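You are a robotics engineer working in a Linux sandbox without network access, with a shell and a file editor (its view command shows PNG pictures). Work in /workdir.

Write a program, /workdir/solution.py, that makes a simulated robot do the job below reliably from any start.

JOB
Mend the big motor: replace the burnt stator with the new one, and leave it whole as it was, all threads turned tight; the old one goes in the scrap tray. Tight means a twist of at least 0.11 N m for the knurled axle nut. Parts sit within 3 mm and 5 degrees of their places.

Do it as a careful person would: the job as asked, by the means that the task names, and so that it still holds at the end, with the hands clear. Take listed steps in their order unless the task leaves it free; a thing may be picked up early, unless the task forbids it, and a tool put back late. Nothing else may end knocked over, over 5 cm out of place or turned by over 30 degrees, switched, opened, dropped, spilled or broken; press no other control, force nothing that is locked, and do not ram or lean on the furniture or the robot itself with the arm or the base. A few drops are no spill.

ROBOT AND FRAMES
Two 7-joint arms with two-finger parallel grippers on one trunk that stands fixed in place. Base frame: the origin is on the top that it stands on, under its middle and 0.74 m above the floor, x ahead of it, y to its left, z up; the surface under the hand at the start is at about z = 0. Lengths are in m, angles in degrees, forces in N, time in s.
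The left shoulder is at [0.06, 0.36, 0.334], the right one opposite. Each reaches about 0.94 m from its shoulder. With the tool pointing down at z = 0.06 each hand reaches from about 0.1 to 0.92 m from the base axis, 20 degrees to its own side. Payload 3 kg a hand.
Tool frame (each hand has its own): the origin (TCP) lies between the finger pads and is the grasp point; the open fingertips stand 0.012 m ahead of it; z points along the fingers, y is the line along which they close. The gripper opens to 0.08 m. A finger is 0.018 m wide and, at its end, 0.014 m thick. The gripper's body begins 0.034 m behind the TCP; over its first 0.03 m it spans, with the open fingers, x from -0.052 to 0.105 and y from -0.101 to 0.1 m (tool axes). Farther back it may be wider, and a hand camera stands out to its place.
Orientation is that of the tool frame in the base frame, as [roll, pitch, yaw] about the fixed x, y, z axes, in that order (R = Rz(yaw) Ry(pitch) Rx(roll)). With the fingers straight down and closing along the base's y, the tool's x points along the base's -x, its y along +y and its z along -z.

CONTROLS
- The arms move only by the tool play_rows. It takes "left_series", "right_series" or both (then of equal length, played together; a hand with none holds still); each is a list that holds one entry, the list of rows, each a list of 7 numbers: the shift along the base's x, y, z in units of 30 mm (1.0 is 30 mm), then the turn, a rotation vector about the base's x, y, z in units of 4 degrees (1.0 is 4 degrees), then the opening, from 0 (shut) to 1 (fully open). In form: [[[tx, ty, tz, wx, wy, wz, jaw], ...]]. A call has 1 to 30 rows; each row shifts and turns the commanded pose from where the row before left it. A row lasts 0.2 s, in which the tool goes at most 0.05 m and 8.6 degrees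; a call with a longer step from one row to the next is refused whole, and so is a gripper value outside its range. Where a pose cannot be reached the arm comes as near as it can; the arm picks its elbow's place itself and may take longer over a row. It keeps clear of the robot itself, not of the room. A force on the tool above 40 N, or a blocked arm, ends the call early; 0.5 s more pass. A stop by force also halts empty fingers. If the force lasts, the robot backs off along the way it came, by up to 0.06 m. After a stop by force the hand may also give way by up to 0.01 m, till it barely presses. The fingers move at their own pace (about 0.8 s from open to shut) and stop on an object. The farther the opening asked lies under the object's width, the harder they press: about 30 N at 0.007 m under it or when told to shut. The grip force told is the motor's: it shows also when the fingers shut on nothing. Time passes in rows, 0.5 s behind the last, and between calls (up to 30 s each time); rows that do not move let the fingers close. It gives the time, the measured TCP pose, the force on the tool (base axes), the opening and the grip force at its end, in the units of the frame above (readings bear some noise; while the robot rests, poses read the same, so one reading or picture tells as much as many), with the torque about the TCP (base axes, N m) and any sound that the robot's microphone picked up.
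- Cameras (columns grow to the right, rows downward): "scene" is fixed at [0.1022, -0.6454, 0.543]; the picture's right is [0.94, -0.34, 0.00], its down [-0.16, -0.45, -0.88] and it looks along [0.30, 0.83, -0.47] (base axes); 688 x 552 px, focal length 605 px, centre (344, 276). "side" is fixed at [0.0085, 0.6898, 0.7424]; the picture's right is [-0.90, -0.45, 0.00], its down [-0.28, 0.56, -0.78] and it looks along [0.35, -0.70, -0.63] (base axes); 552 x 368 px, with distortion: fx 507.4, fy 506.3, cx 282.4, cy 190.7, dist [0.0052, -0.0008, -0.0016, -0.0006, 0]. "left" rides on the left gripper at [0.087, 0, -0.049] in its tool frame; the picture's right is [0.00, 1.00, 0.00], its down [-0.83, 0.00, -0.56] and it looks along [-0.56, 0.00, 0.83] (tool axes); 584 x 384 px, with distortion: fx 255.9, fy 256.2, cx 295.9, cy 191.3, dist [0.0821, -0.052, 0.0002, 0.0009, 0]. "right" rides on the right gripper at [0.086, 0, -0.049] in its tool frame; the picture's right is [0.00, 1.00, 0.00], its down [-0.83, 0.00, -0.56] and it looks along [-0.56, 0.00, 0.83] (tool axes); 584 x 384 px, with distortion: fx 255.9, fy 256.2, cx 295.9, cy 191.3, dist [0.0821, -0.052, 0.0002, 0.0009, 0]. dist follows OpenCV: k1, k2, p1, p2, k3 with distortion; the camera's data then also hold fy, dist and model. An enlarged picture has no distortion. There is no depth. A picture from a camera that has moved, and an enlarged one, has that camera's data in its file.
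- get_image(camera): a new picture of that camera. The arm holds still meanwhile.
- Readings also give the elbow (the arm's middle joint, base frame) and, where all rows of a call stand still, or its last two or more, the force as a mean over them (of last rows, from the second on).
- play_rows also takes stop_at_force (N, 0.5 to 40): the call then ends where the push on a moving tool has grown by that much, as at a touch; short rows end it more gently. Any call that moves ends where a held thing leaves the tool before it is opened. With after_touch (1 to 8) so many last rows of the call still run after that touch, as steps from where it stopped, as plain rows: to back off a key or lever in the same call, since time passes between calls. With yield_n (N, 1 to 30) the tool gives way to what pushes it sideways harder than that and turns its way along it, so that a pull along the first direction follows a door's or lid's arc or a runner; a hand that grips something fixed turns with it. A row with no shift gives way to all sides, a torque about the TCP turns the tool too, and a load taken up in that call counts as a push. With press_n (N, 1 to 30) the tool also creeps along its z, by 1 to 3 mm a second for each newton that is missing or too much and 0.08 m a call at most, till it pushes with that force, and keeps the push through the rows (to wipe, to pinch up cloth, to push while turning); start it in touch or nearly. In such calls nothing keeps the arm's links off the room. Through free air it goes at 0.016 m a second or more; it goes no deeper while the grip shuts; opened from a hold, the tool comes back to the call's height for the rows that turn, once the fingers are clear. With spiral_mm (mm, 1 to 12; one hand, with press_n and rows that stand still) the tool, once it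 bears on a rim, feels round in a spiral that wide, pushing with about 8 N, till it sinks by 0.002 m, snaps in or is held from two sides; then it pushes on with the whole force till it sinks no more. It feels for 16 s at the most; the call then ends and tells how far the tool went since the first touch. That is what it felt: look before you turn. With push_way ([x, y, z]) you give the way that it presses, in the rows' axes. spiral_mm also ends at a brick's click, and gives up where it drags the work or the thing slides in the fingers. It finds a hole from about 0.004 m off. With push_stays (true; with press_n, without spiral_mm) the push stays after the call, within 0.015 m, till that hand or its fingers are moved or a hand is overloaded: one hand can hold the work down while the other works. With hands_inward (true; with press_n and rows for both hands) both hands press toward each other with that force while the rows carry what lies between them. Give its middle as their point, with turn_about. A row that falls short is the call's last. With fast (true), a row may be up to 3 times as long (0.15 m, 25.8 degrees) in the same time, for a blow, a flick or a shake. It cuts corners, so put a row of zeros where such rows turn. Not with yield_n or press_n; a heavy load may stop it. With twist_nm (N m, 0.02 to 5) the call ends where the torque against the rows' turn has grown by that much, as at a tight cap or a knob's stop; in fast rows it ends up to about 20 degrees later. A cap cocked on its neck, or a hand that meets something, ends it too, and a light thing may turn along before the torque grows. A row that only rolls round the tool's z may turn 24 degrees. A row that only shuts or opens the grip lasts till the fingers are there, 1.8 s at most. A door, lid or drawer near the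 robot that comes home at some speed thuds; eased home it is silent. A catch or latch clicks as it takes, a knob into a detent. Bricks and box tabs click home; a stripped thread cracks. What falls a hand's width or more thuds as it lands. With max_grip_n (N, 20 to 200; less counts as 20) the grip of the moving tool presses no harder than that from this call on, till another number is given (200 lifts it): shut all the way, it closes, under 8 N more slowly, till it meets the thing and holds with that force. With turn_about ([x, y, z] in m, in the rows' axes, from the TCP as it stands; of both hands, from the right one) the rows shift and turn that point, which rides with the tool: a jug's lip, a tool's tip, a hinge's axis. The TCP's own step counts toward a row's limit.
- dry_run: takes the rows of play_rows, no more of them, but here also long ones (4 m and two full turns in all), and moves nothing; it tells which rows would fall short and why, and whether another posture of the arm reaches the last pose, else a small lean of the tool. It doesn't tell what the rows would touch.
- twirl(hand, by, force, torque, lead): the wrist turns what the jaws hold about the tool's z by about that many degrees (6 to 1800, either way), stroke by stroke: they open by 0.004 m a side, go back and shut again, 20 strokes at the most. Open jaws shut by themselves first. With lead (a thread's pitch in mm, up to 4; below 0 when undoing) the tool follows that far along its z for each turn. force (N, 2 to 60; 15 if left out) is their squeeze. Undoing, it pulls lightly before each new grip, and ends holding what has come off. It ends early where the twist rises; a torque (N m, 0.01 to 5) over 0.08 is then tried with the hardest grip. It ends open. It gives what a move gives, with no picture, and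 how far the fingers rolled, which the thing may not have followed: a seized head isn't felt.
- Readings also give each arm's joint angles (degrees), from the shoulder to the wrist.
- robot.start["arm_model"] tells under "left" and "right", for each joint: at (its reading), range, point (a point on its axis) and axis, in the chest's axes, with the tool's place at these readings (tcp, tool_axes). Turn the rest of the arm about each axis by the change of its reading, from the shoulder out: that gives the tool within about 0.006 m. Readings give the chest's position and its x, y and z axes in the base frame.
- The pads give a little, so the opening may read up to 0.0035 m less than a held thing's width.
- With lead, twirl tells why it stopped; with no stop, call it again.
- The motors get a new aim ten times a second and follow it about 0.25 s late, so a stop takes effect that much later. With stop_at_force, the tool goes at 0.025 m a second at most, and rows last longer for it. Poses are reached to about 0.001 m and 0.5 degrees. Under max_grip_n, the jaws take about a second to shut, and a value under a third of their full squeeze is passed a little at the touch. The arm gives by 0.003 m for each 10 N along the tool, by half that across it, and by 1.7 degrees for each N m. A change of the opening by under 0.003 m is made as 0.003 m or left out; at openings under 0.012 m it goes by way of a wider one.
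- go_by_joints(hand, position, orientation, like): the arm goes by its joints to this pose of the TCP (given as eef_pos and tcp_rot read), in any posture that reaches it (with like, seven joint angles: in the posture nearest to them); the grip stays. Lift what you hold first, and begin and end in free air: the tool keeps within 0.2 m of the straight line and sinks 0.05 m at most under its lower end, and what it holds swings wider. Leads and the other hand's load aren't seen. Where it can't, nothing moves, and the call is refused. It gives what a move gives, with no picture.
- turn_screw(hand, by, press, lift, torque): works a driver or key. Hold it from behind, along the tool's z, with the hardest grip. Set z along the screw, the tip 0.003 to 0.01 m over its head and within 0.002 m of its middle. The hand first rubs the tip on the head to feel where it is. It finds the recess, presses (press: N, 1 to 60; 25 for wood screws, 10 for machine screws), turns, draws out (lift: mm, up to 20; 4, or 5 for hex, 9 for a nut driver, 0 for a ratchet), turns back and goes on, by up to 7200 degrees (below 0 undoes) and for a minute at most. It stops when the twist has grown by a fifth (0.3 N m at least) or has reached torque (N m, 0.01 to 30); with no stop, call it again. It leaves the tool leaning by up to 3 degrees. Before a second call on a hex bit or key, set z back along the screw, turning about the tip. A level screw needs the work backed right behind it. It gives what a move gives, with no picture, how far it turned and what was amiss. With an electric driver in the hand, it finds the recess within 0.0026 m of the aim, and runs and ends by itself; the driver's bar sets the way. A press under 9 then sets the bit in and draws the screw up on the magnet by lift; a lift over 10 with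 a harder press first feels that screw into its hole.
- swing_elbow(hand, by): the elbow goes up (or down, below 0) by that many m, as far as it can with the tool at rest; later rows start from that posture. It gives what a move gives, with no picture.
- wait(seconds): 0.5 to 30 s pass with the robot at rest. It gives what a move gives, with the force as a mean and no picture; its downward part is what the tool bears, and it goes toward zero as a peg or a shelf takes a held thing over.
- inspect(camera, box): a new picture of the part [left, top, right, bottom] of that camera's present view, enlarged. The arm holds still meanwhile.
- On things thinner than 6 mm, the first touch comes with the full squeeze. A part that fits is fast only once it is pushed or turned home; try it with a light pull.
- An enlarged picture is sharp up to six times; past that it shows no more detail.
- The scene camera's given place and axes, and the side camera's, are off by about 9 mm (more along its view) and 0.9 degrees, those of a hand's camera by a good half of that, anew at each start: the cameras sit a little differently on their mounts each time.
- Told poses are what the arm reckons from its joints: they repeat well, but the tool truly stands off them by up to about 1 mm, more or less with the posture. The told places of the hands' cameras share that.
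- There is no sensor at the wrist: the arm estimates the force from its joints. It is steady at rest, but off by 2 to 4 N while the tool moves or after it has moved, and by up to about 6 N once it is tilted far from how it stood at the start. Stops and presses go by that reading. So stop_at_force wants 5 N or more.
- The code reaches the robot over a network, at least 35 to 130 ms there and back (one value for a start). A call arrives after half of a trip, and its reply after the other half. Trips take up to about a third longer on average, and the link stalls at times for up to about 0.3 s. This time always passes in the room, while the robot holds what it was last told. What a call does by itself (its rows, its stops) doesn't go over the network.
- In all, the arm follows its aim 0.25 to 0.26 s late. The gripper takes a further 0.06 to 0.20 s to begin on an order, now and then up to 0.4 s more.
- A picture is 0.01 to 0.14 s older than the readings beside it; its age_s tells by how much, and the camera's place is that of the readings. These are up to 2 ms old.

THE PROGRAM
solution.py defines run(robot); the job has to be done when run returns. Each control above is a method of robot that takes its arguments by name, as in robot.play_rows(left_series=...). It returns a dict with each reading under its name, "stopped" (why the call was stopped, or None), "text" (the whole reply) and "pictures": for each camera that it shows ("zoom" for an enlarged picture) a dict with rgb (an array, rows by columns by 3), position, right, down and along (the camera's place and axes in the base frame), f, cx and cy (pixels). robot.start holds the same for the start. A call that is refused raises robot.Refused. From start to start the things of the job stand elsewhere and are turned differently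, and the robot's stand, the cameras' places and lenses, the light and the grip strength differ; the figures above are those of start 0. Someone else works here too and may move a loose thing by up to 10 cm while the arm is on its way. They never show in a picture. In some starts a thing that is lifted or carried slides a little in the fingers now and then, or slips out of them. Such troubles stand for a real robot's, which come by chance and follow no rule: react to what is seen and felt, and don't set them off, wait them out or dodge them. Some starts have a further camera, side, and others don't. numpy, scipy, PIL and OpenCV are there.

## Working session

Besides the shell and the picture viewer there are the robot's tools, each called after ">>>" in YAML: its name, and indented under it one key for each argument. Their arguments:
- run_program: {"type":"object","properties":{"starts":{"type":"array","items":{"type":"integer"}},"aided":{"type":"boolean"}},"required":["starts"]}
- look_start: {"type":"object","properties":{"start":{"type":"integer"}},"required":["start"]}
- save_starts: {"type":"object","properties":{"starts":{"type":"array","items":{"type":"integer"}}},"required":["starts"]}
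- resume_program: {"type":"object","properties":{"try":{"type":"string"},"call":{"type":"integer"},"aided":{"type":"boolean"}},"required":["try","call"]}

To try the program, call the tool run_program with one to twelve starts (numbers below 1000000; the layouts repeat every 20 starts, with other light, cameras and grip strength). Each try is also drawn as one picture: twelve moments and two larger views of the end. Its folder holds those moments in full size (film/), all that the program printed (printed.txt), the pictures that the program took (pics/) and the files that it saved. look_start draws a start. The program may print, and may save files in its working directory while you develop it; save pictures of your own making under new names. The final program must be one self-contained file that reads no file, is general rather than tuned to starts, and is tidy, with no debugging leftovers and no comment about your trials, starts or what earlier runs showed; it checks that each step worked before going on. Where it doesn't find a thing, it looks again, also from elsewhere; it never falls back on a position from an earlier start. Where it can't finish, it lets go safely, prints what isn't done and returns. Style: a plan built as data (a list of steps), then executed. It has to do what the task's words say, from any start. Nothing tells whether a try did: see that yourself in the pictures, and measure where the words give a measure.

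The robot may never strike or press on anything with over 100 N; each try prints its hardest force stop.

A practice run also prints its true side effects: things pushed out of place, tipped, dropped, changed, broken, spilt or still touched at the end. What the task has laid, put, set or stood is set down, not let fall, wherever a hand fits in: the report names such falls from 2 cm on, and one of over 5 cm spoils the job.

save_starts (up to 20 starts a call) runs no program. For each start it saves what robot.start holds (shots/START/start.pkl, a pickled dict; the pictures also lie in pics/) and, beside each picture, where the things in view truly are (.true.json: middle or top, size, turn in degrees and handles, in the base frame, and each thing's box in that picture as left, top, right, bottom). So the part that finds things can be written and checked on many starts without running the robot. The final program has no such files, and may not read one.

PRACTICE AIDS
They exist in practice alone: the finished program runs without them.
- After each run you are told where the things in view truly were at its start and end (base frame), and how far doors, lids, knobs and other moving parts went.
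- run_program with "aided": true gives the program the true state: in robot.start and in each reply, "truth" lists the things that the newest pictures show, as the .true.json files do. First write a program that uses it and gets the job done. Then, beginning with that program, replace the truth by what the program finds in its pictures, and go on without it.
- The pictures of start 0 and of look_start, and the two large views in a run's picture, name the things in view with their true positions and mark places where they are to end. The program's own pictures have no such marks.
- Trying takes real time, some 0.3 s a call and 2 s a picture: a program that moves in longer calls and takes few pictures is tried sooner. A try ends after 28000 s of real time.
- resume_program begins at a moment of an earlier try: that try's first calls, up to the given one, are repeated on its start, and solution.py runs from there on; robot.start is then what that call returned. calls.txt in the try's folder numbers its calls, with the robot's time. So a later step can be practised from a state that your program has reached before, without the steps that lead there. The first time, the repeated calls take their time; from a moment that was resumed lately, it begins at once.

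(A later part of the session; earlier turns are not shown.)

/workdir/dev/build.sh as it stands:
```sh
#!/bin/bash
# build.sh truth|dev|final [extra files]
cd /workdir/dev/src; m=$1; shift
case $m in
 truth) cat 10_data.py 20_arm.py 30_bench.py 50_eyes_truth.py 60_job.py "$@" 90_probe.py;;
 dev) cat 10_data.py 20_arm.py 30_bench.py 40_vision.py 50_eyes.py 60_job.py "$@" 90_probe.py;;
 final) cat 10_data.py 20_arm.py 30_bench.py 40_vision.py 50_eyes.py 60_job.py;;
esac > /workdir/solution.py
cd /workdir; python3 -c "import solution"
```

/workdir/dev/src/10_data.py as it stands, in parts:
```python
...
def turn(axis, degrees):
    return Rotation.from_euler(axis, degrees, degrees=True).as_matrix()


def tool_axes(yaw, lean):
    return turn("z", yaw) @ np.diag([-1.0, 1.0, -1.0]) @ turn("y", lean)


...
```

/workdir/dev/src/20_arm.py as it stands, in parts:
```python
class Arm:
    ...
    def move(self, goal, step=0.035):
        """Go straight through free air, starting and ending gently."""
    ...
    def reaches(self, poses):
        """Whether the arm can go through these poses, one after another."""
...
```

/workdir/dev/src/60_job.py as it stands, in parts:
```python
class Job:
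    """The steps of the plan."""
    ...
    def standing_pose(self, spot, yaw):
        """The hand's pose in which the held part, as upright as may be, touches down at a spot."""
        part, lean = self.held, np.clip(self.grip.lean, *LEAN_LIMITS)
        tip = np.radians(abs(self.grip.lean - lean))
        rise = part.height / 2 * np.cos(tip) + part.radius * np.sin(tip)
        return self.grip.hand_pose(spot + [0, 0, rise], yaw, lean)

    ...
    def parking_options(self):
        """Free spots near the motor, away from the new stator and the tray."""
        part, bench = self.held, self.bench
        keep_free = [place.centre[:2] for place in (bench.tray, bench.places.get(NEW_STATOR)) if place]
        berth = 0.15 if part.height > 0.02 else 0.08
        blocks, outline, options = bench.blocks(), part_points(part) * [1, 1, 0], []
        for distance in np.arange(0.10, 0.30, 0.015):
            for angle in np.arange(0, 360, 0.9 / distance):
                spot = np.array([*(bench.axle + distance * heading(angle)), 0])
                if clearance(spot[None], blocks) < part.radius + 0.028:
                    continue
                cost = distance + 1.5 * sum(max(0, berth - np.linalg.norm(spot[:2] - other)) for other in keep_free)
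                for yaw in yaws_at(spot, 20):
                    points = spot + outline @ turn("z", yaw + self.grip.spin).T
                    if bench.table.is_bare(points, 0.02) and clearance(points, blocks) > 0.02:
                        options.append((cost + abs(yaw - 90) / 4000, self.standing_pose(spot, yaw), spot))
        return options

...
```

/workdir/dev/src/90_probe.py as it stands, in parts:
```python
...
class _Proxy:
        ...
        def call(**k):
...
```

View /tmp/m.png

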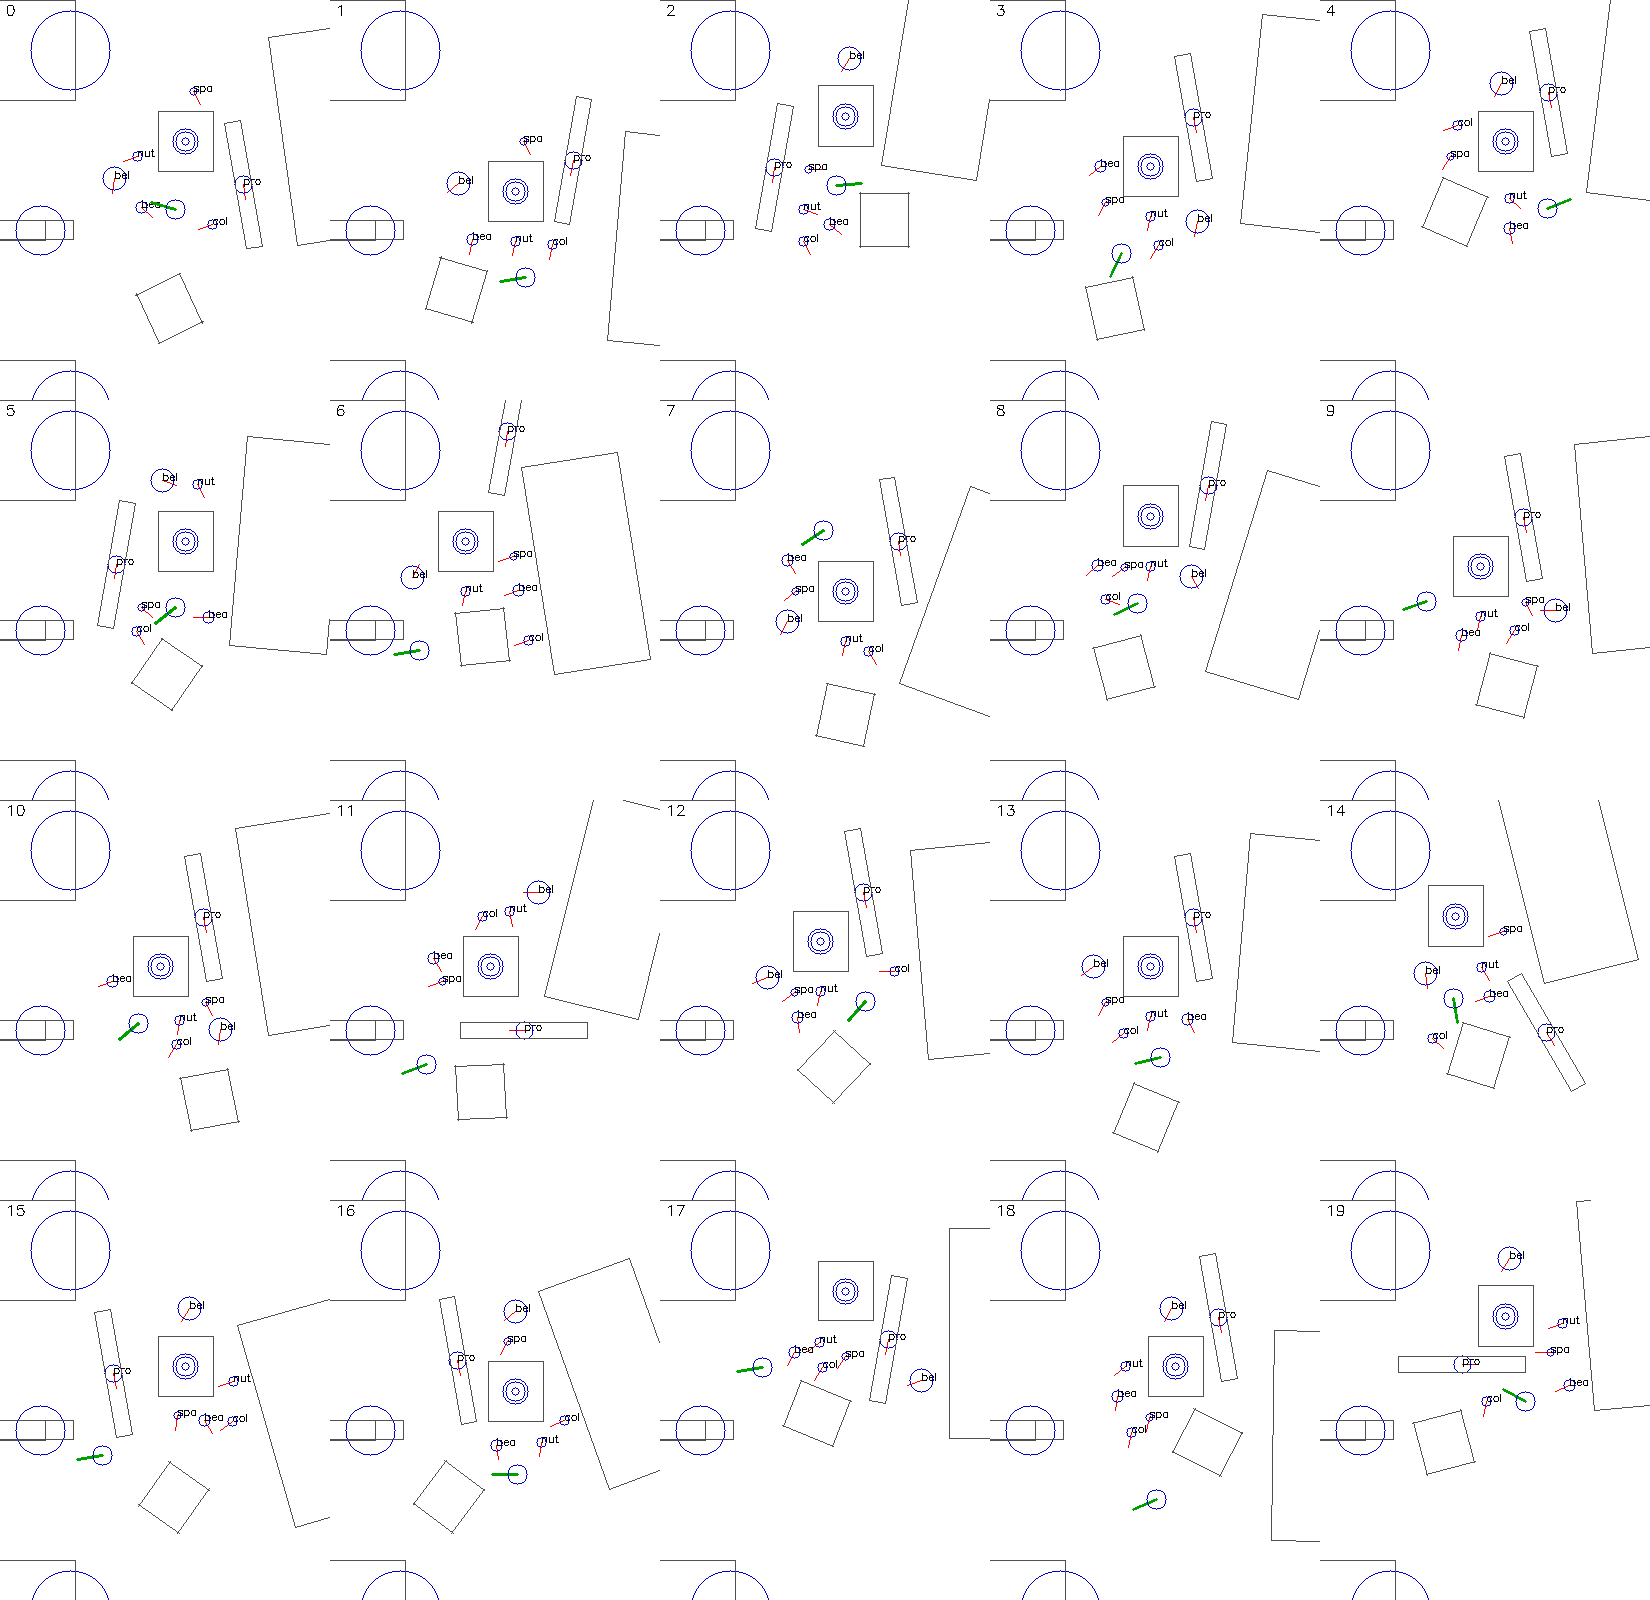

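```bash
cd /workdir/dev/src; python3 - <<'EOF'
s=open('60_job.py').read()
s=s.replace("        berth = 0.15 if part.height > 0.02 else 0.08\n","        berth = 0.13 if part.height > 0.02 else 0.075\n")
s=s.replace('''                cost = distance + 1.5 * sum(max(0, berth - np.linalg.norm(spot[:2] - other)) for other in keep_free)
''','')
s=s.replace('''                        options.append((cost + abs(yaw - 90) / 4000, self.standing_pose(spot, yaw), spot))
''','''                        nearest = [np.linalg.norm(points[:, :2] - other, axis=1).min() for other in keep_free]
                        cost = distance + 2 * sum(max(0, berth - gap) for gap in nearest) + abs(yaw - 90) / 4000
                        options.append((cost, self.standing_pose(spot, yaw), spot))
''')
open('60_job.py','w').write(s)
EOF
../build.sh truth
```

```text
(no output)
```

>>> run_program:
  starts: [6,7]
  aided: true

```text
start 6: the program ran to its end; ended at 11 s after 16 calls; force stops 0; side effects: none; picture: runs/020_start6/film.png
truly, at the start (base frame, m): new stator middle [0.098, -0.04, 0.007], turned -47.0 degrees; motor bell middle [0.191, 0.178, 0.07], turned -90.0 degrees; large black propeller middle [0.191, 0.178, 0.108], turned -90.0 degrees; lift scrap top [0.225, -0.014, 0.004], turned -84.0 degrees; motor leaflet middle [0.432, 0.133, 0.133], turned -81.0 degrees
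truly, at the end (base frame, m): new stator middle [0.098, -0.04, 0.007], turned -47.0 degrees; motor bell middle [0.191, 0.178, 0.07], turned -90.0 degrees; large black propeller middle [0.191, 0.178, 0.108], turned -90.0 degrees; lift scrap top [0.225, -0.014, 0.004], turned -84.0 degrees; motor leaflet middle [0.432, 0.133, 0.133], turned -81.0 degrees; scrap tray middle [0.225, -0.014, 0.014], turned -84.0 degrees
4 stopped: the hand cannot get at the propeller
4 not done: pull off the propeller; unscrew the knurled nut; take off the red spacer; take off the bell; take off the bearing; take off the brass collar; put the burnt stator in the scrap tray; fit the 
calls 16, pictures 2, real 5 s, cpu 0 s

start 7: the program ran to its end; ended at 304 s after 99 calls; force stops 0; side effects: none; picture: runs/020_start7/film.png
truly, at the start (base frame, m): new stator middle [0.246, 0.199, 0.007], turned -68.0 degrees; motor bell middle [0.291, 0.078, 0.07], turned -90.0 degrees; large black propeller middle [0.291, 0.077, 0.108], turned -90.0 degrees; lift scrap top [0.291, -0.17, 0.004], turned 78.0 degrees; motor leaflet middle [0.561, 0.057, 0.133], turned -110.0 degrees; scrap tray middle [0.291, -0.17, 0.014], turned 78.0 degrees
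truly, at the end (base frame, m): new stator middle [0.246, 0.199, 0.007], turned -68.0 degrees; motor bell middle [0.291, 0.077, 0.07], turned -90.0 degrees; red spacer middle [0.267, 0.029, 0.015], turned -120.0 degrees; knurled axle nut middle [0.291, -0.023, 0.006], turned 66.0 degrees; large black propeller middle [0.396, 0.178, 0.024], turned -80.0 degrees; burnt stator middle [0.291, 0.078, 0.056], turned -90.0 degrees; lift scrap top [0.291, -0.17, 0.004], turned 78.0 degrees; motor leaflet middle [0.561, 0.057, 0.133], turned -110.0 degrees; scrap tray middle [0.291, -0.17, 0.014], turned 78.0 degrees
6   HEARD ['heard: thud'] call 88
6   red spacer: it slipped out of the fingers
6   looking for the red spacer
6 stopped: the hand cannot get at the red spacer
6 not done: take off the red spacer; take off the bell; take off the bearing; take off the brass collar; put the burnt stator in the scrap tray; fit the new stator; fit the brass collar; fit the bearing
calls 99, pictures 21, real 98 s, cpu 5 s
```

```bash
cd /workdir; cat > dev/tr.sh <<'EOF'
#!/bin/bash
# tr.sh rundir from to
sed -n "${2:-1},${3:-9999}p" /workdir/runs/$1*/trace.txt | sed 's/play_rows play<//; s/play_rows //; s/(right hand): the force on the tool//; s/the commanded pos.*//' | tr -s ' ' | cut -c1-${4:-235}
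EOF
chmod +x dev/tr.sh; dev/tr.sh 020_start6; dev/tr.sh 020_start7 55 99; cat runs/020_start7/log.txt | head -12
```

```text
 1 t= 2.0 clear_left_arm<run<run<<module> p=[0.578, 0.0303, 0.346] r=[-180.0, 0.0, -180.0] F=[-0.1, -0.1, -0.1] Mz=0.02 gap=0.0801 g=0.0 q=[31, 17, 5, 93, -1, 69, 38] 
 2 dry_run 
 3 t= 5.6 move<travel<look_down_on p=[0.2695, -0.0558, 0.346] r=[-180.0, -33.8, -89.8] F=[0.7, 0.5, 1.0] Mz=-0.03 gap=0.0801 g=0.1 q=[40, -13, 21, 129, -11, 93, -27] 
 4 t= 6.8 move<travel<look_down_on p=[0.2697, -0.0555, 0.3298] r=[179.9, -33.9, -90.0] F=[-0.3, 0.7, -0.1] Mz=0.04 gap=0.0801 g=0.1 q=[40, -12, 21, 130, -11, 91, -26] 
 5 get_image 
 6 dry_run 
 7 t= 10.2 move<travel<look_down_on p=[0.3143, 0.1799, 0.3299] r=[-179.9, -33.8, -179.9] F=[-0.1, 1.3, -0.3] Mz=0.1 gap=0.0801 g=0.1 q=[40, 20, 18, 92, 21, 86, 53] 
 8 get_image 
 9 dry_run row 3, 4 (row 3: the arm would meet the other arm; short by 0.042 m and 32.0 degrees; another posture of the arm reaches the last pose)
 10 dry_run row 3, 4 (row 3: the arm would meet the other arm; short by 0.066 m and 0.0 degrees; another posture of the arm reaches the last pose)
 11 dry_run row 3, 4, 5 (row 3: the arm would meet the other arm; short by 0.042 m and 32.0 degrees; another posture of the arm reaches the last pose)
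 12 dry_run row 6, 7 (row 6: the arm would meet the other arm; short by 0.075 m and 0.0 degrees; another posture of the arm reaches the last pose)
 13 dry_run row 5, 6 (row 5: the arm would meet the other arm; short by 0.009 m and 14.0 degrees; no clear posture reaches the last pose from here; it does with the tool turned by [26.0, 0.0, 15.0] degrees about 
 14 dry_run row 3, 4, 5, 6 (row 3: the arm would meet the other arm; short by 0.042 m and 32.0 degrees; another posture of the arm reaches the last pose)
 15 dry_run row 6, 7, 8, 9, 10 (row 6: the arm would meet the other arm; short by 0.012 m and 27.0 degrees; another posture of the arm reaches the last pose)
 16 dry_run row 4, 5, 6, 7 (row 4: the arm would meet the robot's body; short by 0.015 m and 12.0 degrees; another posture of the arm reaches the last pose)
 55 t= 72.8 move<reach_round<fetch p=[0.2911, 0.0774, 0.1328] r=[180.0, 0.0, -89.9] F=[0.4, 0.0, 0.6] Mz=0.07 gap=0.0374 g=0.0 q=[27, 13, 33, 138, -13, 31, -18] 
 56 t= 74.6 feel<reach_round<fetch p=[0.2909, 0.0772, 0.1126] r=[-180.0, 0.0, -89.8] F=[2.5, 0.6, 1.7] Mz=0.03 gap=0.0374 g=0.0 q=[28, 16, 31, 138, -17, 28, -15] 
 57 t= 147.1 twirl twirl<run_thread<fetch<bring p=[0.2905, 0.0778, 0.1171] r=[179.4, -0.1, 110.4] F=[0.6, -1.3, -1.7] Mz=0.03 gap=0.0339 g=0.1 q=[-7, 34, 66, 135, -51, 41, -192] 
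 58 t= 148.6 move<run_thread<fetch p=[0.2906, 0.0778, 0.116] r=[179.9, -0.1, 110.4] F=[0.0, -0.7, -0.4] Mz=0.13 gap=0.0339 g=0.1 q=[-7, 34, 66, 134, -51, 41, -192] 
 59 t= 221.3 twirl twirl<run_thread<fetch<bring p=[0.2907, 0.0774, 0.1209] r=[180.0, -0.8, 111.0] F=[0.6, -1.0, -1.7] Mz=0.03 gap=0.033 g=0.0 q=[-8, 35, 67, 135, -51, 42, -193] 
 60 t= 222.6 move<run_thread<fetch p=[0.2908, 0.0772, 0.119] r=[-180.0, -0.3, 111.0] F=[0.7, -0.2, -0.4] Mz=0.09 gap=0.033 g=0.1 q=[-8, 35, 67, 134, -51, 42, -193] 
 61 t= 253.1 twirl twirl<run_thread<fetch<bring p=[0.2905, 0.0779, 0.1252] r=[179.9, 0.0, 111.0] F=[0.0, 0.9, -1.0] Mz=-0.09 gap=0.0208 g=27.1 q=[-9, 35, 68, 134, -51, 43, -193] it has come off its thread and is still held 
 62 t= 254.4 stand<set_gap<shut_on<fetch p=[0.2905, 0.0779, 0.1251] r=[179.9, 0.0, 111.0] F=[0.1, 1.0, -1.0] Mz=-0.09 gap=0.0208 g=35.2 q=[-9, 35, 68, 134, -51, 43, -193] 
 63 t= 256.2 feel<fetch<bring p=[0.2904, 0.0777, 0.1495] r=[179.9, 0.0, 110.9] F=[0.2, -0.4, -1.1] Mz=-0.02 gap=0.0208 g=35.1 q=[-13, 33, 74, 135, -48, 45, -195] 
 64 inspect 
 65 dry_run 
 66 t= 264.4 move<travel<set_down p=[0.2907, -0.0229, 0.1498] r=[179.9, 0.0, -97.8] F=[0.9, 1.1, -0.5] Mz=0.08 gap=0.0208 g=35.6 q=[-13, -9, 72, 154, 18, 30, -39] 
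 67 t= 265.3 move<travel<set_down p=[0.2908, -0.0237, 0.1495] r=[179.9, 0.0, -100.2] F=[1.0, 2.1, -0.8] Mz=0.02 gap=0.0208 g=35.2 q=[-15, -10, 74, 154, 20, 30, -38] 
 68 t= 267.1 move<travel<set_down p=[0.2908, -0.0235, 0.0481] r=[179.9, 0.0, -100.1] F=[1.1, -0.2, 0.4] Mz=0.11 gap=0.0208 g=35.6 q=[7, 22, 38, 149, -48, 18, 10] 
 69 inspect 
 70 t= 268.7 move<set_down<park p=[0.2905, -0.0235, 0.0259] r=[179.9, 0.0, -100.1] F=[1.6, -1.0, -0.7] Mz=0.04 gap=0.0208 g=35.5 q=[11, 26, 33, 147, -56, 17, 16] 
 71 t= 270.4 feel<set_down<park p=[0.2904, -0.0231, 0.0136] r=[179.9, 0.0, -100.1] F=[-0.4, 0.0, -0.7] Mz=0.05 gap=0.0208 g=35.7 q=[13, 28, 30, 146, -59, 16, 19] stopped in row 4 changed by as much as was asked; 
 72 t= 271.8 stand<set_gap<let_go<set_down p=[0.2904, -0.0231, 0.0136] r=[179.9, 0.0, -100.1] F=[-0.1, 0.1, -1.0] Mz=0.04 gap=0.0378 g=0.0 q=[13, 28, 30, 146, -59, 16, 19] 
 73 t= 273.5 move<let_go<set_down p=[0.2898, -0.0231, 0.0588] r=[179.9, 0.1, -100.1] F=[1.8, -1.0, -2.0] Mz=-0.18 gap=0.0378 g=0.0 q=[3, 20, 42, 150, -45, 19, 8] 
 74 t= 274.7 move<travel<look_at p=[0.2902, -0.0232, 0.0699] r=[180.0, 0.1, -100.2] F=[1.7, -1.7, -2.0] Mz=-0.16 gap=0.0378 g=0.0 q=[0, 18, 46, 151, -41, 20, 5] 
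 75 inspect 
 76 dry_run 
 77 t= 276.8 move<travel<look_at p=[0.2907, -0.0236, 0.1484] r=[179.9, 0.0, -99.9] F=[0.1, -1.0, -0.7] Mz=-0.07 gap=0.0378 g=0.0 q=[-15, -10, 74, 154, 19, 30, -38] 
 78 t= 278.6 move<travel<look_at p=[0.291, 0.0774, 0.1479] r=[180.0, -0.3, -89.7] F=[1.2, 0.3, -1.0] Mz=0.09 gap=0.0378 g=0.0 q=[1, 17, 58, 137, -26, 36, -9] 
 79 inspect 
 80 t= 280.2 stand<set_gap<reach_round<fetch p=[0.2905, 0.0773, 0.148] r=[-179.9, -0.2, -89.8] F=[1.1, 0.5, -1.6] Mz=0.06 gap=0.0317 g=0.0 q=[1, 17, 58, 137, -26, 36, -9] 
 81 t= 281.4 move<reach_round<fetch p=[0.2907, 0.0774, 0.133] r=[180.0, -0.2, -89.8] F=[0.6, -0.6, 0.4] Mz=0.09 gap=0.0317 g=0.0 q=[4, 20, 55, 137, -29, 35, -7] 
 82 t= 283.6 feel<reach_round<fetch p=[0.2909, 0.0772, 0.1032] r=[-179.9, -0.2, -89.7] F=[2.0, -0.4, 1.5] Mz=0.12 gap=0.0317 g=0.0 q=[9, 24, 49, 136, -35, 32, -2] 
 83 t= 285.3 stand<set_gap<shut_on<fetch p=[0.2908, 0.0772, 0.1033] r=[-179.9, -0.2, -90.2] F=[1.8, -0.3, 1.7] Mz=0.15 gap=0.0147 g=35.6 q=[9, 24, 49, 136, -35, 32, -2] 
 84 t= 287.9 feel<fetch<bring p=[0.2906, 0.0774, 0.1411] r=[-179.9, -0.2, -90.2] F=[1.4, -1.4, -1.1] Mz=-0.01 gap=0.0147 g=36.2 q=[3, 18, 56, 137, -27, 35, -8] 
 85 inspect 
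 86 dry_run 
 87 t= 290.5 move<travel<set_down p=[0.2903, 0.0773, 0.1514] r=[-179.9, -0.2, -90.2] F=[1.4, -0.2, -1.4] Mz=-0.04 gap=0.0147 g=35.6 q=[1, 16, 58, 137, -24, 36, -9] 
 88 t= 292.6 move<travel<set_down p=[0.2016, 0.0776, 0.1518] r=[-179.7, 0.1, -134.8] F=[2.7, 0.6, -1.2] Mz=0.08 gap=0.0 g=27.5 q=[12, 7, 58, 144, -12, 31, 35] stopped in row 8 (right hand): the held thing left the tool; 
 89 t= 294.2 stand<set_gap<back_off<bring p=[0.2018, 0.0776, 0.1516] r=[-179.7, 0.1, -134.8] F=[0.4, 0.2, -0.9] Mz=0.13 gap=0.032 g=0.0 q=[12, 7, 58, 144, -12, 31, 35] 
 90 t= 295.1 feel<back_off<bring p=[0.2018, 0.0776, 0.1516] r=[-179.7, 0.1, -134.8] F=[0.3, 0.2, -1.0] Mz=0.13 gap=0.032 g=0.2 q=[12, 7, 58, 144, -12, 31, 35] 
 91 dry_run 
 92 t= 296.9 move<travel<look_at p=[0.2017, 0.0772, 0.1513] r=[179.8, -0.1, -150.1] F=[-0.6, 1.3, 0.6] Mz=0.03 gap=0.032 g=0.1 q=[14, 6, 56, 145, -10, 31, 49] 
 93 t= 298.6 move<travel<look_at p=[0.2015, 0.0775, 0.0694] r=[179.9, 0.0, -150.0] F=[1.4, 0.2, 0.9] Mz=0.03 gap=0.032 g=0.0 q=[28, 22, 38, 142, -35, 23, 67] 
 94 inspect 
 95 dry_run 
 96 t= 301.5 move<travel<look_down_on p=[0.2009, 0.0775, 0.3305] r=[-179.9, 0.2, -150.0] F=[-0.1, 1.4, -1.6] Mz=-0.06 gap=0.032 g=0.1 q=[18, -23, 49, 134, 19, 62, 26] 
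 97 t= 303.9 move<travel<look_down_on p=[0.2241, 0.1159, 0.3293] r=[179.8, -33.9, -120.1] F=[2.1, 0.5, 0.4] Mz=0.17 gap=0.032 g=0.0 q=[23, 21, 52, 98, -6, 101, 19] 
 98 get_image 
 99 inspect 
step 1: move the left arm aside
step 2: find the motor, the new stator and the tray
step 3: calibrate the hand camera on the motor
step 4: pull off the propeller
step 5: unscrew the knurled nut
  .twirl None -921.0 [0.2905 0.0778 0.1171]
  .twirl None -900.0 [0.2907 0.0774 0.1209]
  .twirl it has come off its thread and is still held -360.0 [0.2905 0.0779 0.1252]
step 6: take off the red spacer
  HEARD ['heard: thud'] call 88
  red spacer: it slipped out of the fingers
  looking for the red spacer
```

```bash
cd /workdir/dev/src; cat > x_left.py <<'EOF'


def left_to(job, p, R):
    st = job.arm.state
    p0, R0 = np.array(st["left_eef_pos"]), turn("xyz", st["left_tcp_rot"])
    rv = Rotation.from_matrix(R @ R0.T).as_rotvec(degrees=True)
    n = int(max(np.linalg.norm(p - p0) / 0.035, np.linalg.norm(rv) / 7)) + 1
    r = job.arm.call("play_rows", left_series=[[[float(v) for v in (*((p - p0) / n / 0.03), *(rv / n / 4), 1)]] * n])
    print(r["left_eef_pos"], r["left_joint angles"], r["left_elbow"], r["stopped"])


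def run(robot):
    job = Job(robot)
    M = np.array([0.191, 0.2275])
    job.arm.move(np.array([0.33, 0.05, 0.33, 90, 0]))
    def test():
        for z, lean in ((0.33, 0), (0.17, 0), (0.077, 0), (0.07, 36)):
            out = ""
            for yaw in range(-30, 291, 20):
                out += "Y" if job.arm.reaches([np.array([0.33, 0.05, 0.2, yaw, lean]), np.array([*M, max(z, 0.17), yaw, lean]), np.array([*M, z, yaw, lean])]) else "."
            print("   ", z, lean, out)
    left_to(job, np.array([0.25, 0.70, 0.5]), tool_axes(60, 0))
    left_to(job, np.array([0.25, 0.70, 0.5]), tool_axes(90, -45)); job.arm.call("get_image", camera="left")
    left_to(job, np.array([0.25, 0.70, 0.5]), tool_axes(135, -45)); job.arm.call("get_image", camera="left")
    left_to(job, np.array([0.25, 0.70, 0.5]), tool_axes(60, 0))
    left_to(job, np.array([0.06, 0.85, 0.6]), tool_axes(90, 0)); test()
    left_to(job, np.array([-0.2, 0.75, 0.6]), tool_axes(135, 0)); job.arm.call("get_image", camera="left"); test()
EOF
../build.sh truth x_left.py
```

```text
(no output)
```

>>> run_program:
  starts: [14]
  aided: true

```text
start 14: the program ran to its end; ended at 29 s after 146 calls; force stops 0; side effects: none; picture: runs/021_start14/film.png
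truly, at the start (base frame, m): new stator middle [0.186, 0.064, 0.007], turned -61.0 degrees; motor bell middle [0.191, 0.228, 0.07], turned -90.0 degrees; large black propeller middle [0.191, 0.227, 0.108], turned -90.0 degrees; lift scrap top [0.237, -0.051, 0.004], turned -107.0 degrees; motor leaflet middle [0.412, 0.321, 0.133], turned -76.0 degrees
truly, at the end (base frame, m): new stator middle [0.186, 0.064, 0.007], turned -61.0 degrees; motor bell middle [0.191, 0.228, 0.07], turned -90.0 degrees; large black propeller middle [0.191, 0.227, 0.108], turned -90.0 degrees; lift scrap top [0.237, -0.051, 0.004], turned -107.0 degrees; scrap tray middle [0.237, -0.051, 0.014], turned -107.0 degrees; motor leaflet middle [0.412, 0.321, 0.133], turned -76.0 degrees
 [0.2494, 0.6993, 0.4998] [-40.9, -31.5, -14.8, 123.7, -7.5, 86.9, 6.8] [-0.027, 0.312, 0.645] None
 [0.2509, 0.7003, 0.4998] [-58.9, -51.5, 4.5, 151.9, -29.7, 45.0, 50.1] [-0.0361, 0.1893, 0.5951] None
 [0.2502, 0.7006, 0.4996] [-78.8, -39.4, 28.6, 135.2, -27.7, 74.0, 86.4] [0.0709, 0.2101, 0.6239] None
 [0.2507, 0.7005, 0.4999] [-50.7, -30.3, -7.6, 123.6, -3.7, 86.4, 2.8] [-0.005, 0.298, 0.6481] None
 [0.0593, 0.85, 0.6009] [-63.1, -8.5, -23.8, 87.4, -3.5, 100.5, 2.8] [0.0431, 0.4001, 0.658] None
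     0.33 0 .................
     0.17 0 .................
     0.077 0 .................
     0.07 36 YYY...........Y..
 [-0.1995, 0.7492, 0.5986] [-76.6, -16.0, -38.0, 92.0, -9.6, 100.6, 19.7] [0.0052, 0.3479, 0.656] None
     0.33 0 ......YYYY.......
     0.17 0 YYY.YYYYYY....YYY
     0.077 0 .YY...YYYY.....Y.
     0.07 36 YYY...........Y..
calls 146, pictures 3, real 32 s, cpu 1 s
```

```bash
cd /workdir && wc -l dev/src/* && cat dev/build.sh && cat dev/src/10_data.py dev/src/20_arm.py
```

```text
  157 dev/src/10_data.py
  119 dev/src/20_arm.py
  122 dev/src/30_bench.py
  119 dev/src/50_eyes_truth.py
  395 dev/src/60_job.py
   54 dev/src/90_probe.py
   27 dev/src/x_left.py
   24 dev/src/x_post.py
 1017 total
#!/bin/bash
# build.sh truth|dev|final [extra files]
cd /workdir/dev/src; m=$1; shift
case $m in
 truth) cat 10_data.py 20_arm.py 30_bench.py 50_eyes_truth.py 60_job.py "$@" 90_probe.py;;
 dev) cat 10_data.py 20_arm.py 30_bench.py 40_vision.py 50_eyes.py 60_job.py "$@" 90_probe.py;;
 final) cat 10_data.py 20_arm.py 30_bench.py 40_vision.py 50_eyes.py 60_job.py;;
esac > /workdir/solution.py
cd /workdir; python3 -c "import solution"
"""Replace the burnt stator of the big motor, with the right arm and its hand camera.

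A hand pose is [x, y, z, yaw, lean]: yaw turns the downward hand about the vertical, and lean
tips it about the line along which the fingers close, camera side up. Units: m, degrees, N.
"""
import heapq
from dataclasses import dataclass, replace

import cv2
import numpy as np
from scipy import ndimage
from scipy.optimize import least_squares
from scipy.spatial.transform import Rotation


@dataclass(frozen=True)
class Part:
    name: str
    radius: float
    height: float
    seat: float         # height of its underside in the whole motor
    hold: float         # height of the grasp point over its underside
    lean: float = 0.0   # lean of the hand that keeps the palm off the axle
    period: int = 0     # turn after which it looks the same; 0 for a plain ring

    @property
    def opening(self):
        return 2 * self.radius + 0.016

    def half_height(self, place):
        return self.radius if place.lying else self.height / 2


PROPELLER = Part("propeller", 0.019, 0.047, 0.085, 0.0215, period=180)
NUT = Part("knurled nut", 0.011, 0.012, 0.099, 0.0135)
SPACER = Part("red spacer", 0.008, 0.014, 0.085, 0.0185)
BELL = Part("bell", 0.025, 0.040, 0.050, 0.034, period=30)
BEARING = Part("bearing", 0.012, 0.008, 0.072, 0.0138)
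COLLAR = Part("brass collar", 0.010, 0.008, 0.063, 0.014)
BURNT_STATOR = Part("burnt stator", 0.0205, 0.014, 0.049, 0.0208, lean=36, period=30)
NEW_STATOR = Part("new stator", 0.0205, 0.014, 0.049, 0.0208, lean=36, period=30)
WHOLE_MOTOR = (BURNT_STATOR, COLLAR, BEARING, BELL, SPACER, NUT, PROPELLER)

PLAN = [
    ("move the left arm aside", "clear_left_arm"),
    ("find the motor, the new stator and the tray", "survey"),
    ("calibrate the hand camera on the motor", "calibrate"),
    ("pull off the propeller", "take_off", PROPELLER),
    ("unscrew the knurled nut", "take_off", NUT),
    ("take off the red spacer", "take_off", SPACER),
    ("take off the bell", "take_off", BELL),
    ("take off the bearing", "take_off", BEARING),
    ("take off the brass collar", "take_off", COLLAR),
    ("put the burnt stator in the scrap tray", "scrap", BURNT_STATOR),
    ("fit the new stator", "put_on", NEW_STATOR),
    ("fit the brass collar", "put_on", COLLAR),
    ("fit the bearing", "put_on", BEARING),
    ("fit the bell", "put_on", BELL),
    ("fit the red spacer", "put_on", SPACER),
    ("screw on the knurled nut", "put_on", NUT),
    ("turn the nut tight", "tighten", NUT),
    ("push on the propeller", "put_on", PROPELLER),
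    ("take the hand clear", "withdraw"),
]

AXLE_TOP = 0.111
PLATE_HALF, PLATE_TOP = (0.055, 0.060), 0.008
TRAY_HALF, TRAY_FLOOR, TRAY_RIM = (0.055, 0.050), 0.004, 0.028
LEAFLET_HALF, LEAFLET_TOP, LEAFLET_SLOPE = (0.097, 0.210), 0.265, 1.83
BLADE_REACH = 0.127
THREAD_PITCH = 1.25       # mm
THREAD_START = 0.106      # underside of the nut when it rests on its thread
TIGHT = 0.11              # N m

SHOULDER = np.array([0.06, -0.36, 0.334])
LEFT_ASIDE = np.array([0.25, 0.70, 0.45])
HIGH = 0.33               # the hand passes over everything at this height
LEAN_LIMITS = (-20, 45)   # beyond these the camera or the palm would meet the table
TRIES = 8


class Setback(Exception):
    """Something went otherwise than planned; the step may be tried again."""


class Unfinished(Exception):
    """The job cannot go on."""


def turn(axis, degrees):
    return Rotation.from_euler(axis, degrees, degrees=True).as_matrix()


def tool_axes(yaw, lean):
    return turn("z", yaw) @ np.diag([-1.0, 1.0, -1.0]) @ turn("y", lean)


def heading(degrees):
    return np.array([np.cos(np.radians(degrees)), np.sin(np.radians(degrees))])


def bearing_of(vector):
    return np.degrees(np.arctan2(vector[1], vector[0]))


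def wrap(degrees, period=360):
    return (degrees + period / 2) % period - period / 2


def snapped(yaws, target, period):
    """The yaws, each turned to the nearest one that equals target give or take whole periods."""
    yaws = np.atleast_1d(yaws)
    return np.unique(np.round(yaws + wrap(target - yaws, period), 2)) if period else yaws


def at_height(pose, z):
    return np.array([pose[0], pose[1], z, *pose[3:]])


@dataclass(frozen=True)
class Place:
    """Where a part is: its middle, its turn, and what it rests on."""
    centre: np.ndarray
    yaw: float = 0.0
    lying: bool = False     # on its side, with its top toward yaw
    mounted: bool = False   # on the axle

    @property
    def axes(self):
        return turn("z", self.yaw) @ turn("y", 90 * self.lying)


@dataclass(frozen=True)
class Grip:
    """How a part sits between the fingers."""
    offset: np.ndarray      # its middle in the tool frame
    lean: float             # lean of the hand at which it stands upright
    spin: float = 0.0       # its yaw less the hand's

    def hand_pose(self, centre, yaw, lean=None):
        lean = self.lean if lean is None else lean
        return np.array([*(centre - tool_axes(yaw, lean) @ self.offset), yaw, lean])

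    @property
    def axes(self):
        """The part's axes in the tool frame."""
        return tool_axes(-self.spin, self.lean).T


def usual_grip(part, lean=None):
    lean = part.lean if lean is None else lean
    return Grip(tool_axes(0, lean).T @ [0, 0, part.height / 2 - part.hold], lean)


def side_grip(part, lean):
    """The grip on a part that lies on its side, its top toward the camera."""
    return Grip(tool_axes(0, lean).T @ [0.007, 0, min(0, part.radius - 0.0155)], lean + 90)


class Arm:
    """The right arm: straight moves, moves that feel for a touch, and the fingers."""

    def __init__(self, robot):
        self.robot = robot
        self.state = robot.start
        self.jaw = 1.0
        self.aim_point, self.aim_axes = self.point, self.axes

    @property
    def point(self):
        return np.array(self.state["right_eef_pos"])

    @property
    def axes(self):
        return turn("xyz", self.state["right_tcp_rot"])

    @property
    def gap(self):
        return self.state["right_finger_gap"]

    @property
    def pose(self):
        """The pose that the arm is aiming at."""
        axes = self.aim_axes
        yaw = bearing_of([axes[1, 1], -axes[0, 1]])
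        by_joints = bearing_of(self.point - SHOULDER) - self.state["right_joint angles"][6]
        lean = bearing_of([-axes[2, 2], axes[2, 0]])
        return np.array([*self.aim_point, by_joints + wrap(yaw - by_joints), lean])

    def call(self, control, **arguments):
        reply = getattr(self.robot, control)(**arguments)
        if "right_eef_pos" in reply:
            self.state = reply
        if "left the tool" in (reply["stopped"] or ""):
            self.take_aim()
            raise Setback("it slipped out of the fingers")
        return reply

    def take_aim(self, share=1.0):
        """Draw the aim that rows start from toward the measured pose."""
        swing = Rotation.from_matrix(self.axes @ self.aim_axes.T).as_rotvec()
        self.aim_axes = Rotation.from_rotvec(share * swing).as_matrix() @ self.aim_axes
        self.aim_point = self.aim_point + share * (self.point - self.aim_point)

    def rows_to(self, poses):
        rows, point, axes = [], self.aim_point, self.aim_axes
        for pose in poses:
            next_axes = tool_axes(*pose[3:])
            swing = Rotation.from_matrix(next_axes @ axes.T).as_rotvec(degrees=True)
            rows.append([float(v) for v in (*(pose[:3] - point) / 0.03, *swing / 4, self.jaw)])
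            point, axes = pose[:3], next_axes
        return rows

    def play(self, poses, **options):
        """Go through the poses; tell why the arm stopped, if it did."""
        for first in range(0, len(poses), 30):
            batch = poses[first:first + 30]
            reply = self.call("play_rows", right_series=[self.rows_to(batch)], **options)
            self.aim_point, self.aim_axes = batch[-1][:3], tool_axes(*batch[-1][3:])
            if reply["stopped"]:
                return reply["stopped"]
        return None

    def move(self, goal, step=0.035):
        """Go straight through free air, starting and ending gently."""
        start = self.pose
        span = goal - start
        if np.abs(span / [0.0004, 0.0004, 0.001, 0.5, 0.5]).max() < 1:
            return
        count = int(np.ceil(max(np.linalg.norm(span[:3]) / step, np.linalg.norm(span[3:]) / 7.5))) + 2
        rise = np.arange(1, count + 1)
        pace = np.minimum(3, np.minimum(rise, rise[::-1]))
        stopped = self.play(start + np.outer(np.cumsum(pace) / pace.sum(), span))
        if stopped or np.linalg.norm(self.point - goal[:3]) > 0.006:
            self.take_aim()
            raise Setback(f"the arm did not get there ({stopped or 'it fell short'})")
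        self.take_aim(0.25)

    def feel(self, z, force=6):
        """Go straight up or down to z; tell whether a touch ended the move."""
        start = self.pose
        count = int(abs(z - start[2]) / 0.004) + 1
        if not self.play(np.linspace(start, at_height(start, z), count + 1)[1:], stop_at_force=force):
            return False
        self.aim_point = np.array([*start[:2], self.point[2]])
        return True

    def stand(self, count, **options):
        return self.call("play_rows", right_series=[[[0.0] * 6 + [self.jaw]] * count], **options)

    def press(self, force, rows=5, **options):
        reply = self.stand(rows, press_n=force, push_way=[0, 0, -1], **options)
        self.take_aim()
        return reply

    def twirl(self, by, **options):
        reply = self.call("twirl", hand="right", by=by, force=30, lead=float(np.sign(by)) * THREAD_PITCH, **options)
        self.take_aim()
        self.jaw = 0.0 if "still held" in (reply["stopped"] or "") else self.gap / 0.08
        return reply

    def set_gap(self, gap):
        jaw = float(min(1.0, gap / 0.08))
        if jaw != self.jaw or not jaw:
            self.jaw = jaw
            self.stand(3)

    def reaches(self, poses):
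        """Whether the arm can go through these poses, one after another."""
        way, last = [], self.pose
        for pose in poses:
            count = int(max(np.linalg.norm(pose[:3] - last[:3]) / 0.15, abs(pose[3] - last[3]) / 45)) + 1
            way += list(np.linspace(last, pose, count + 1)[1:])
            last = pose
        reply = self.call("dry_run", right_series=[self.rows_to(way)])
        return "right hand would fall short" not in reply
```

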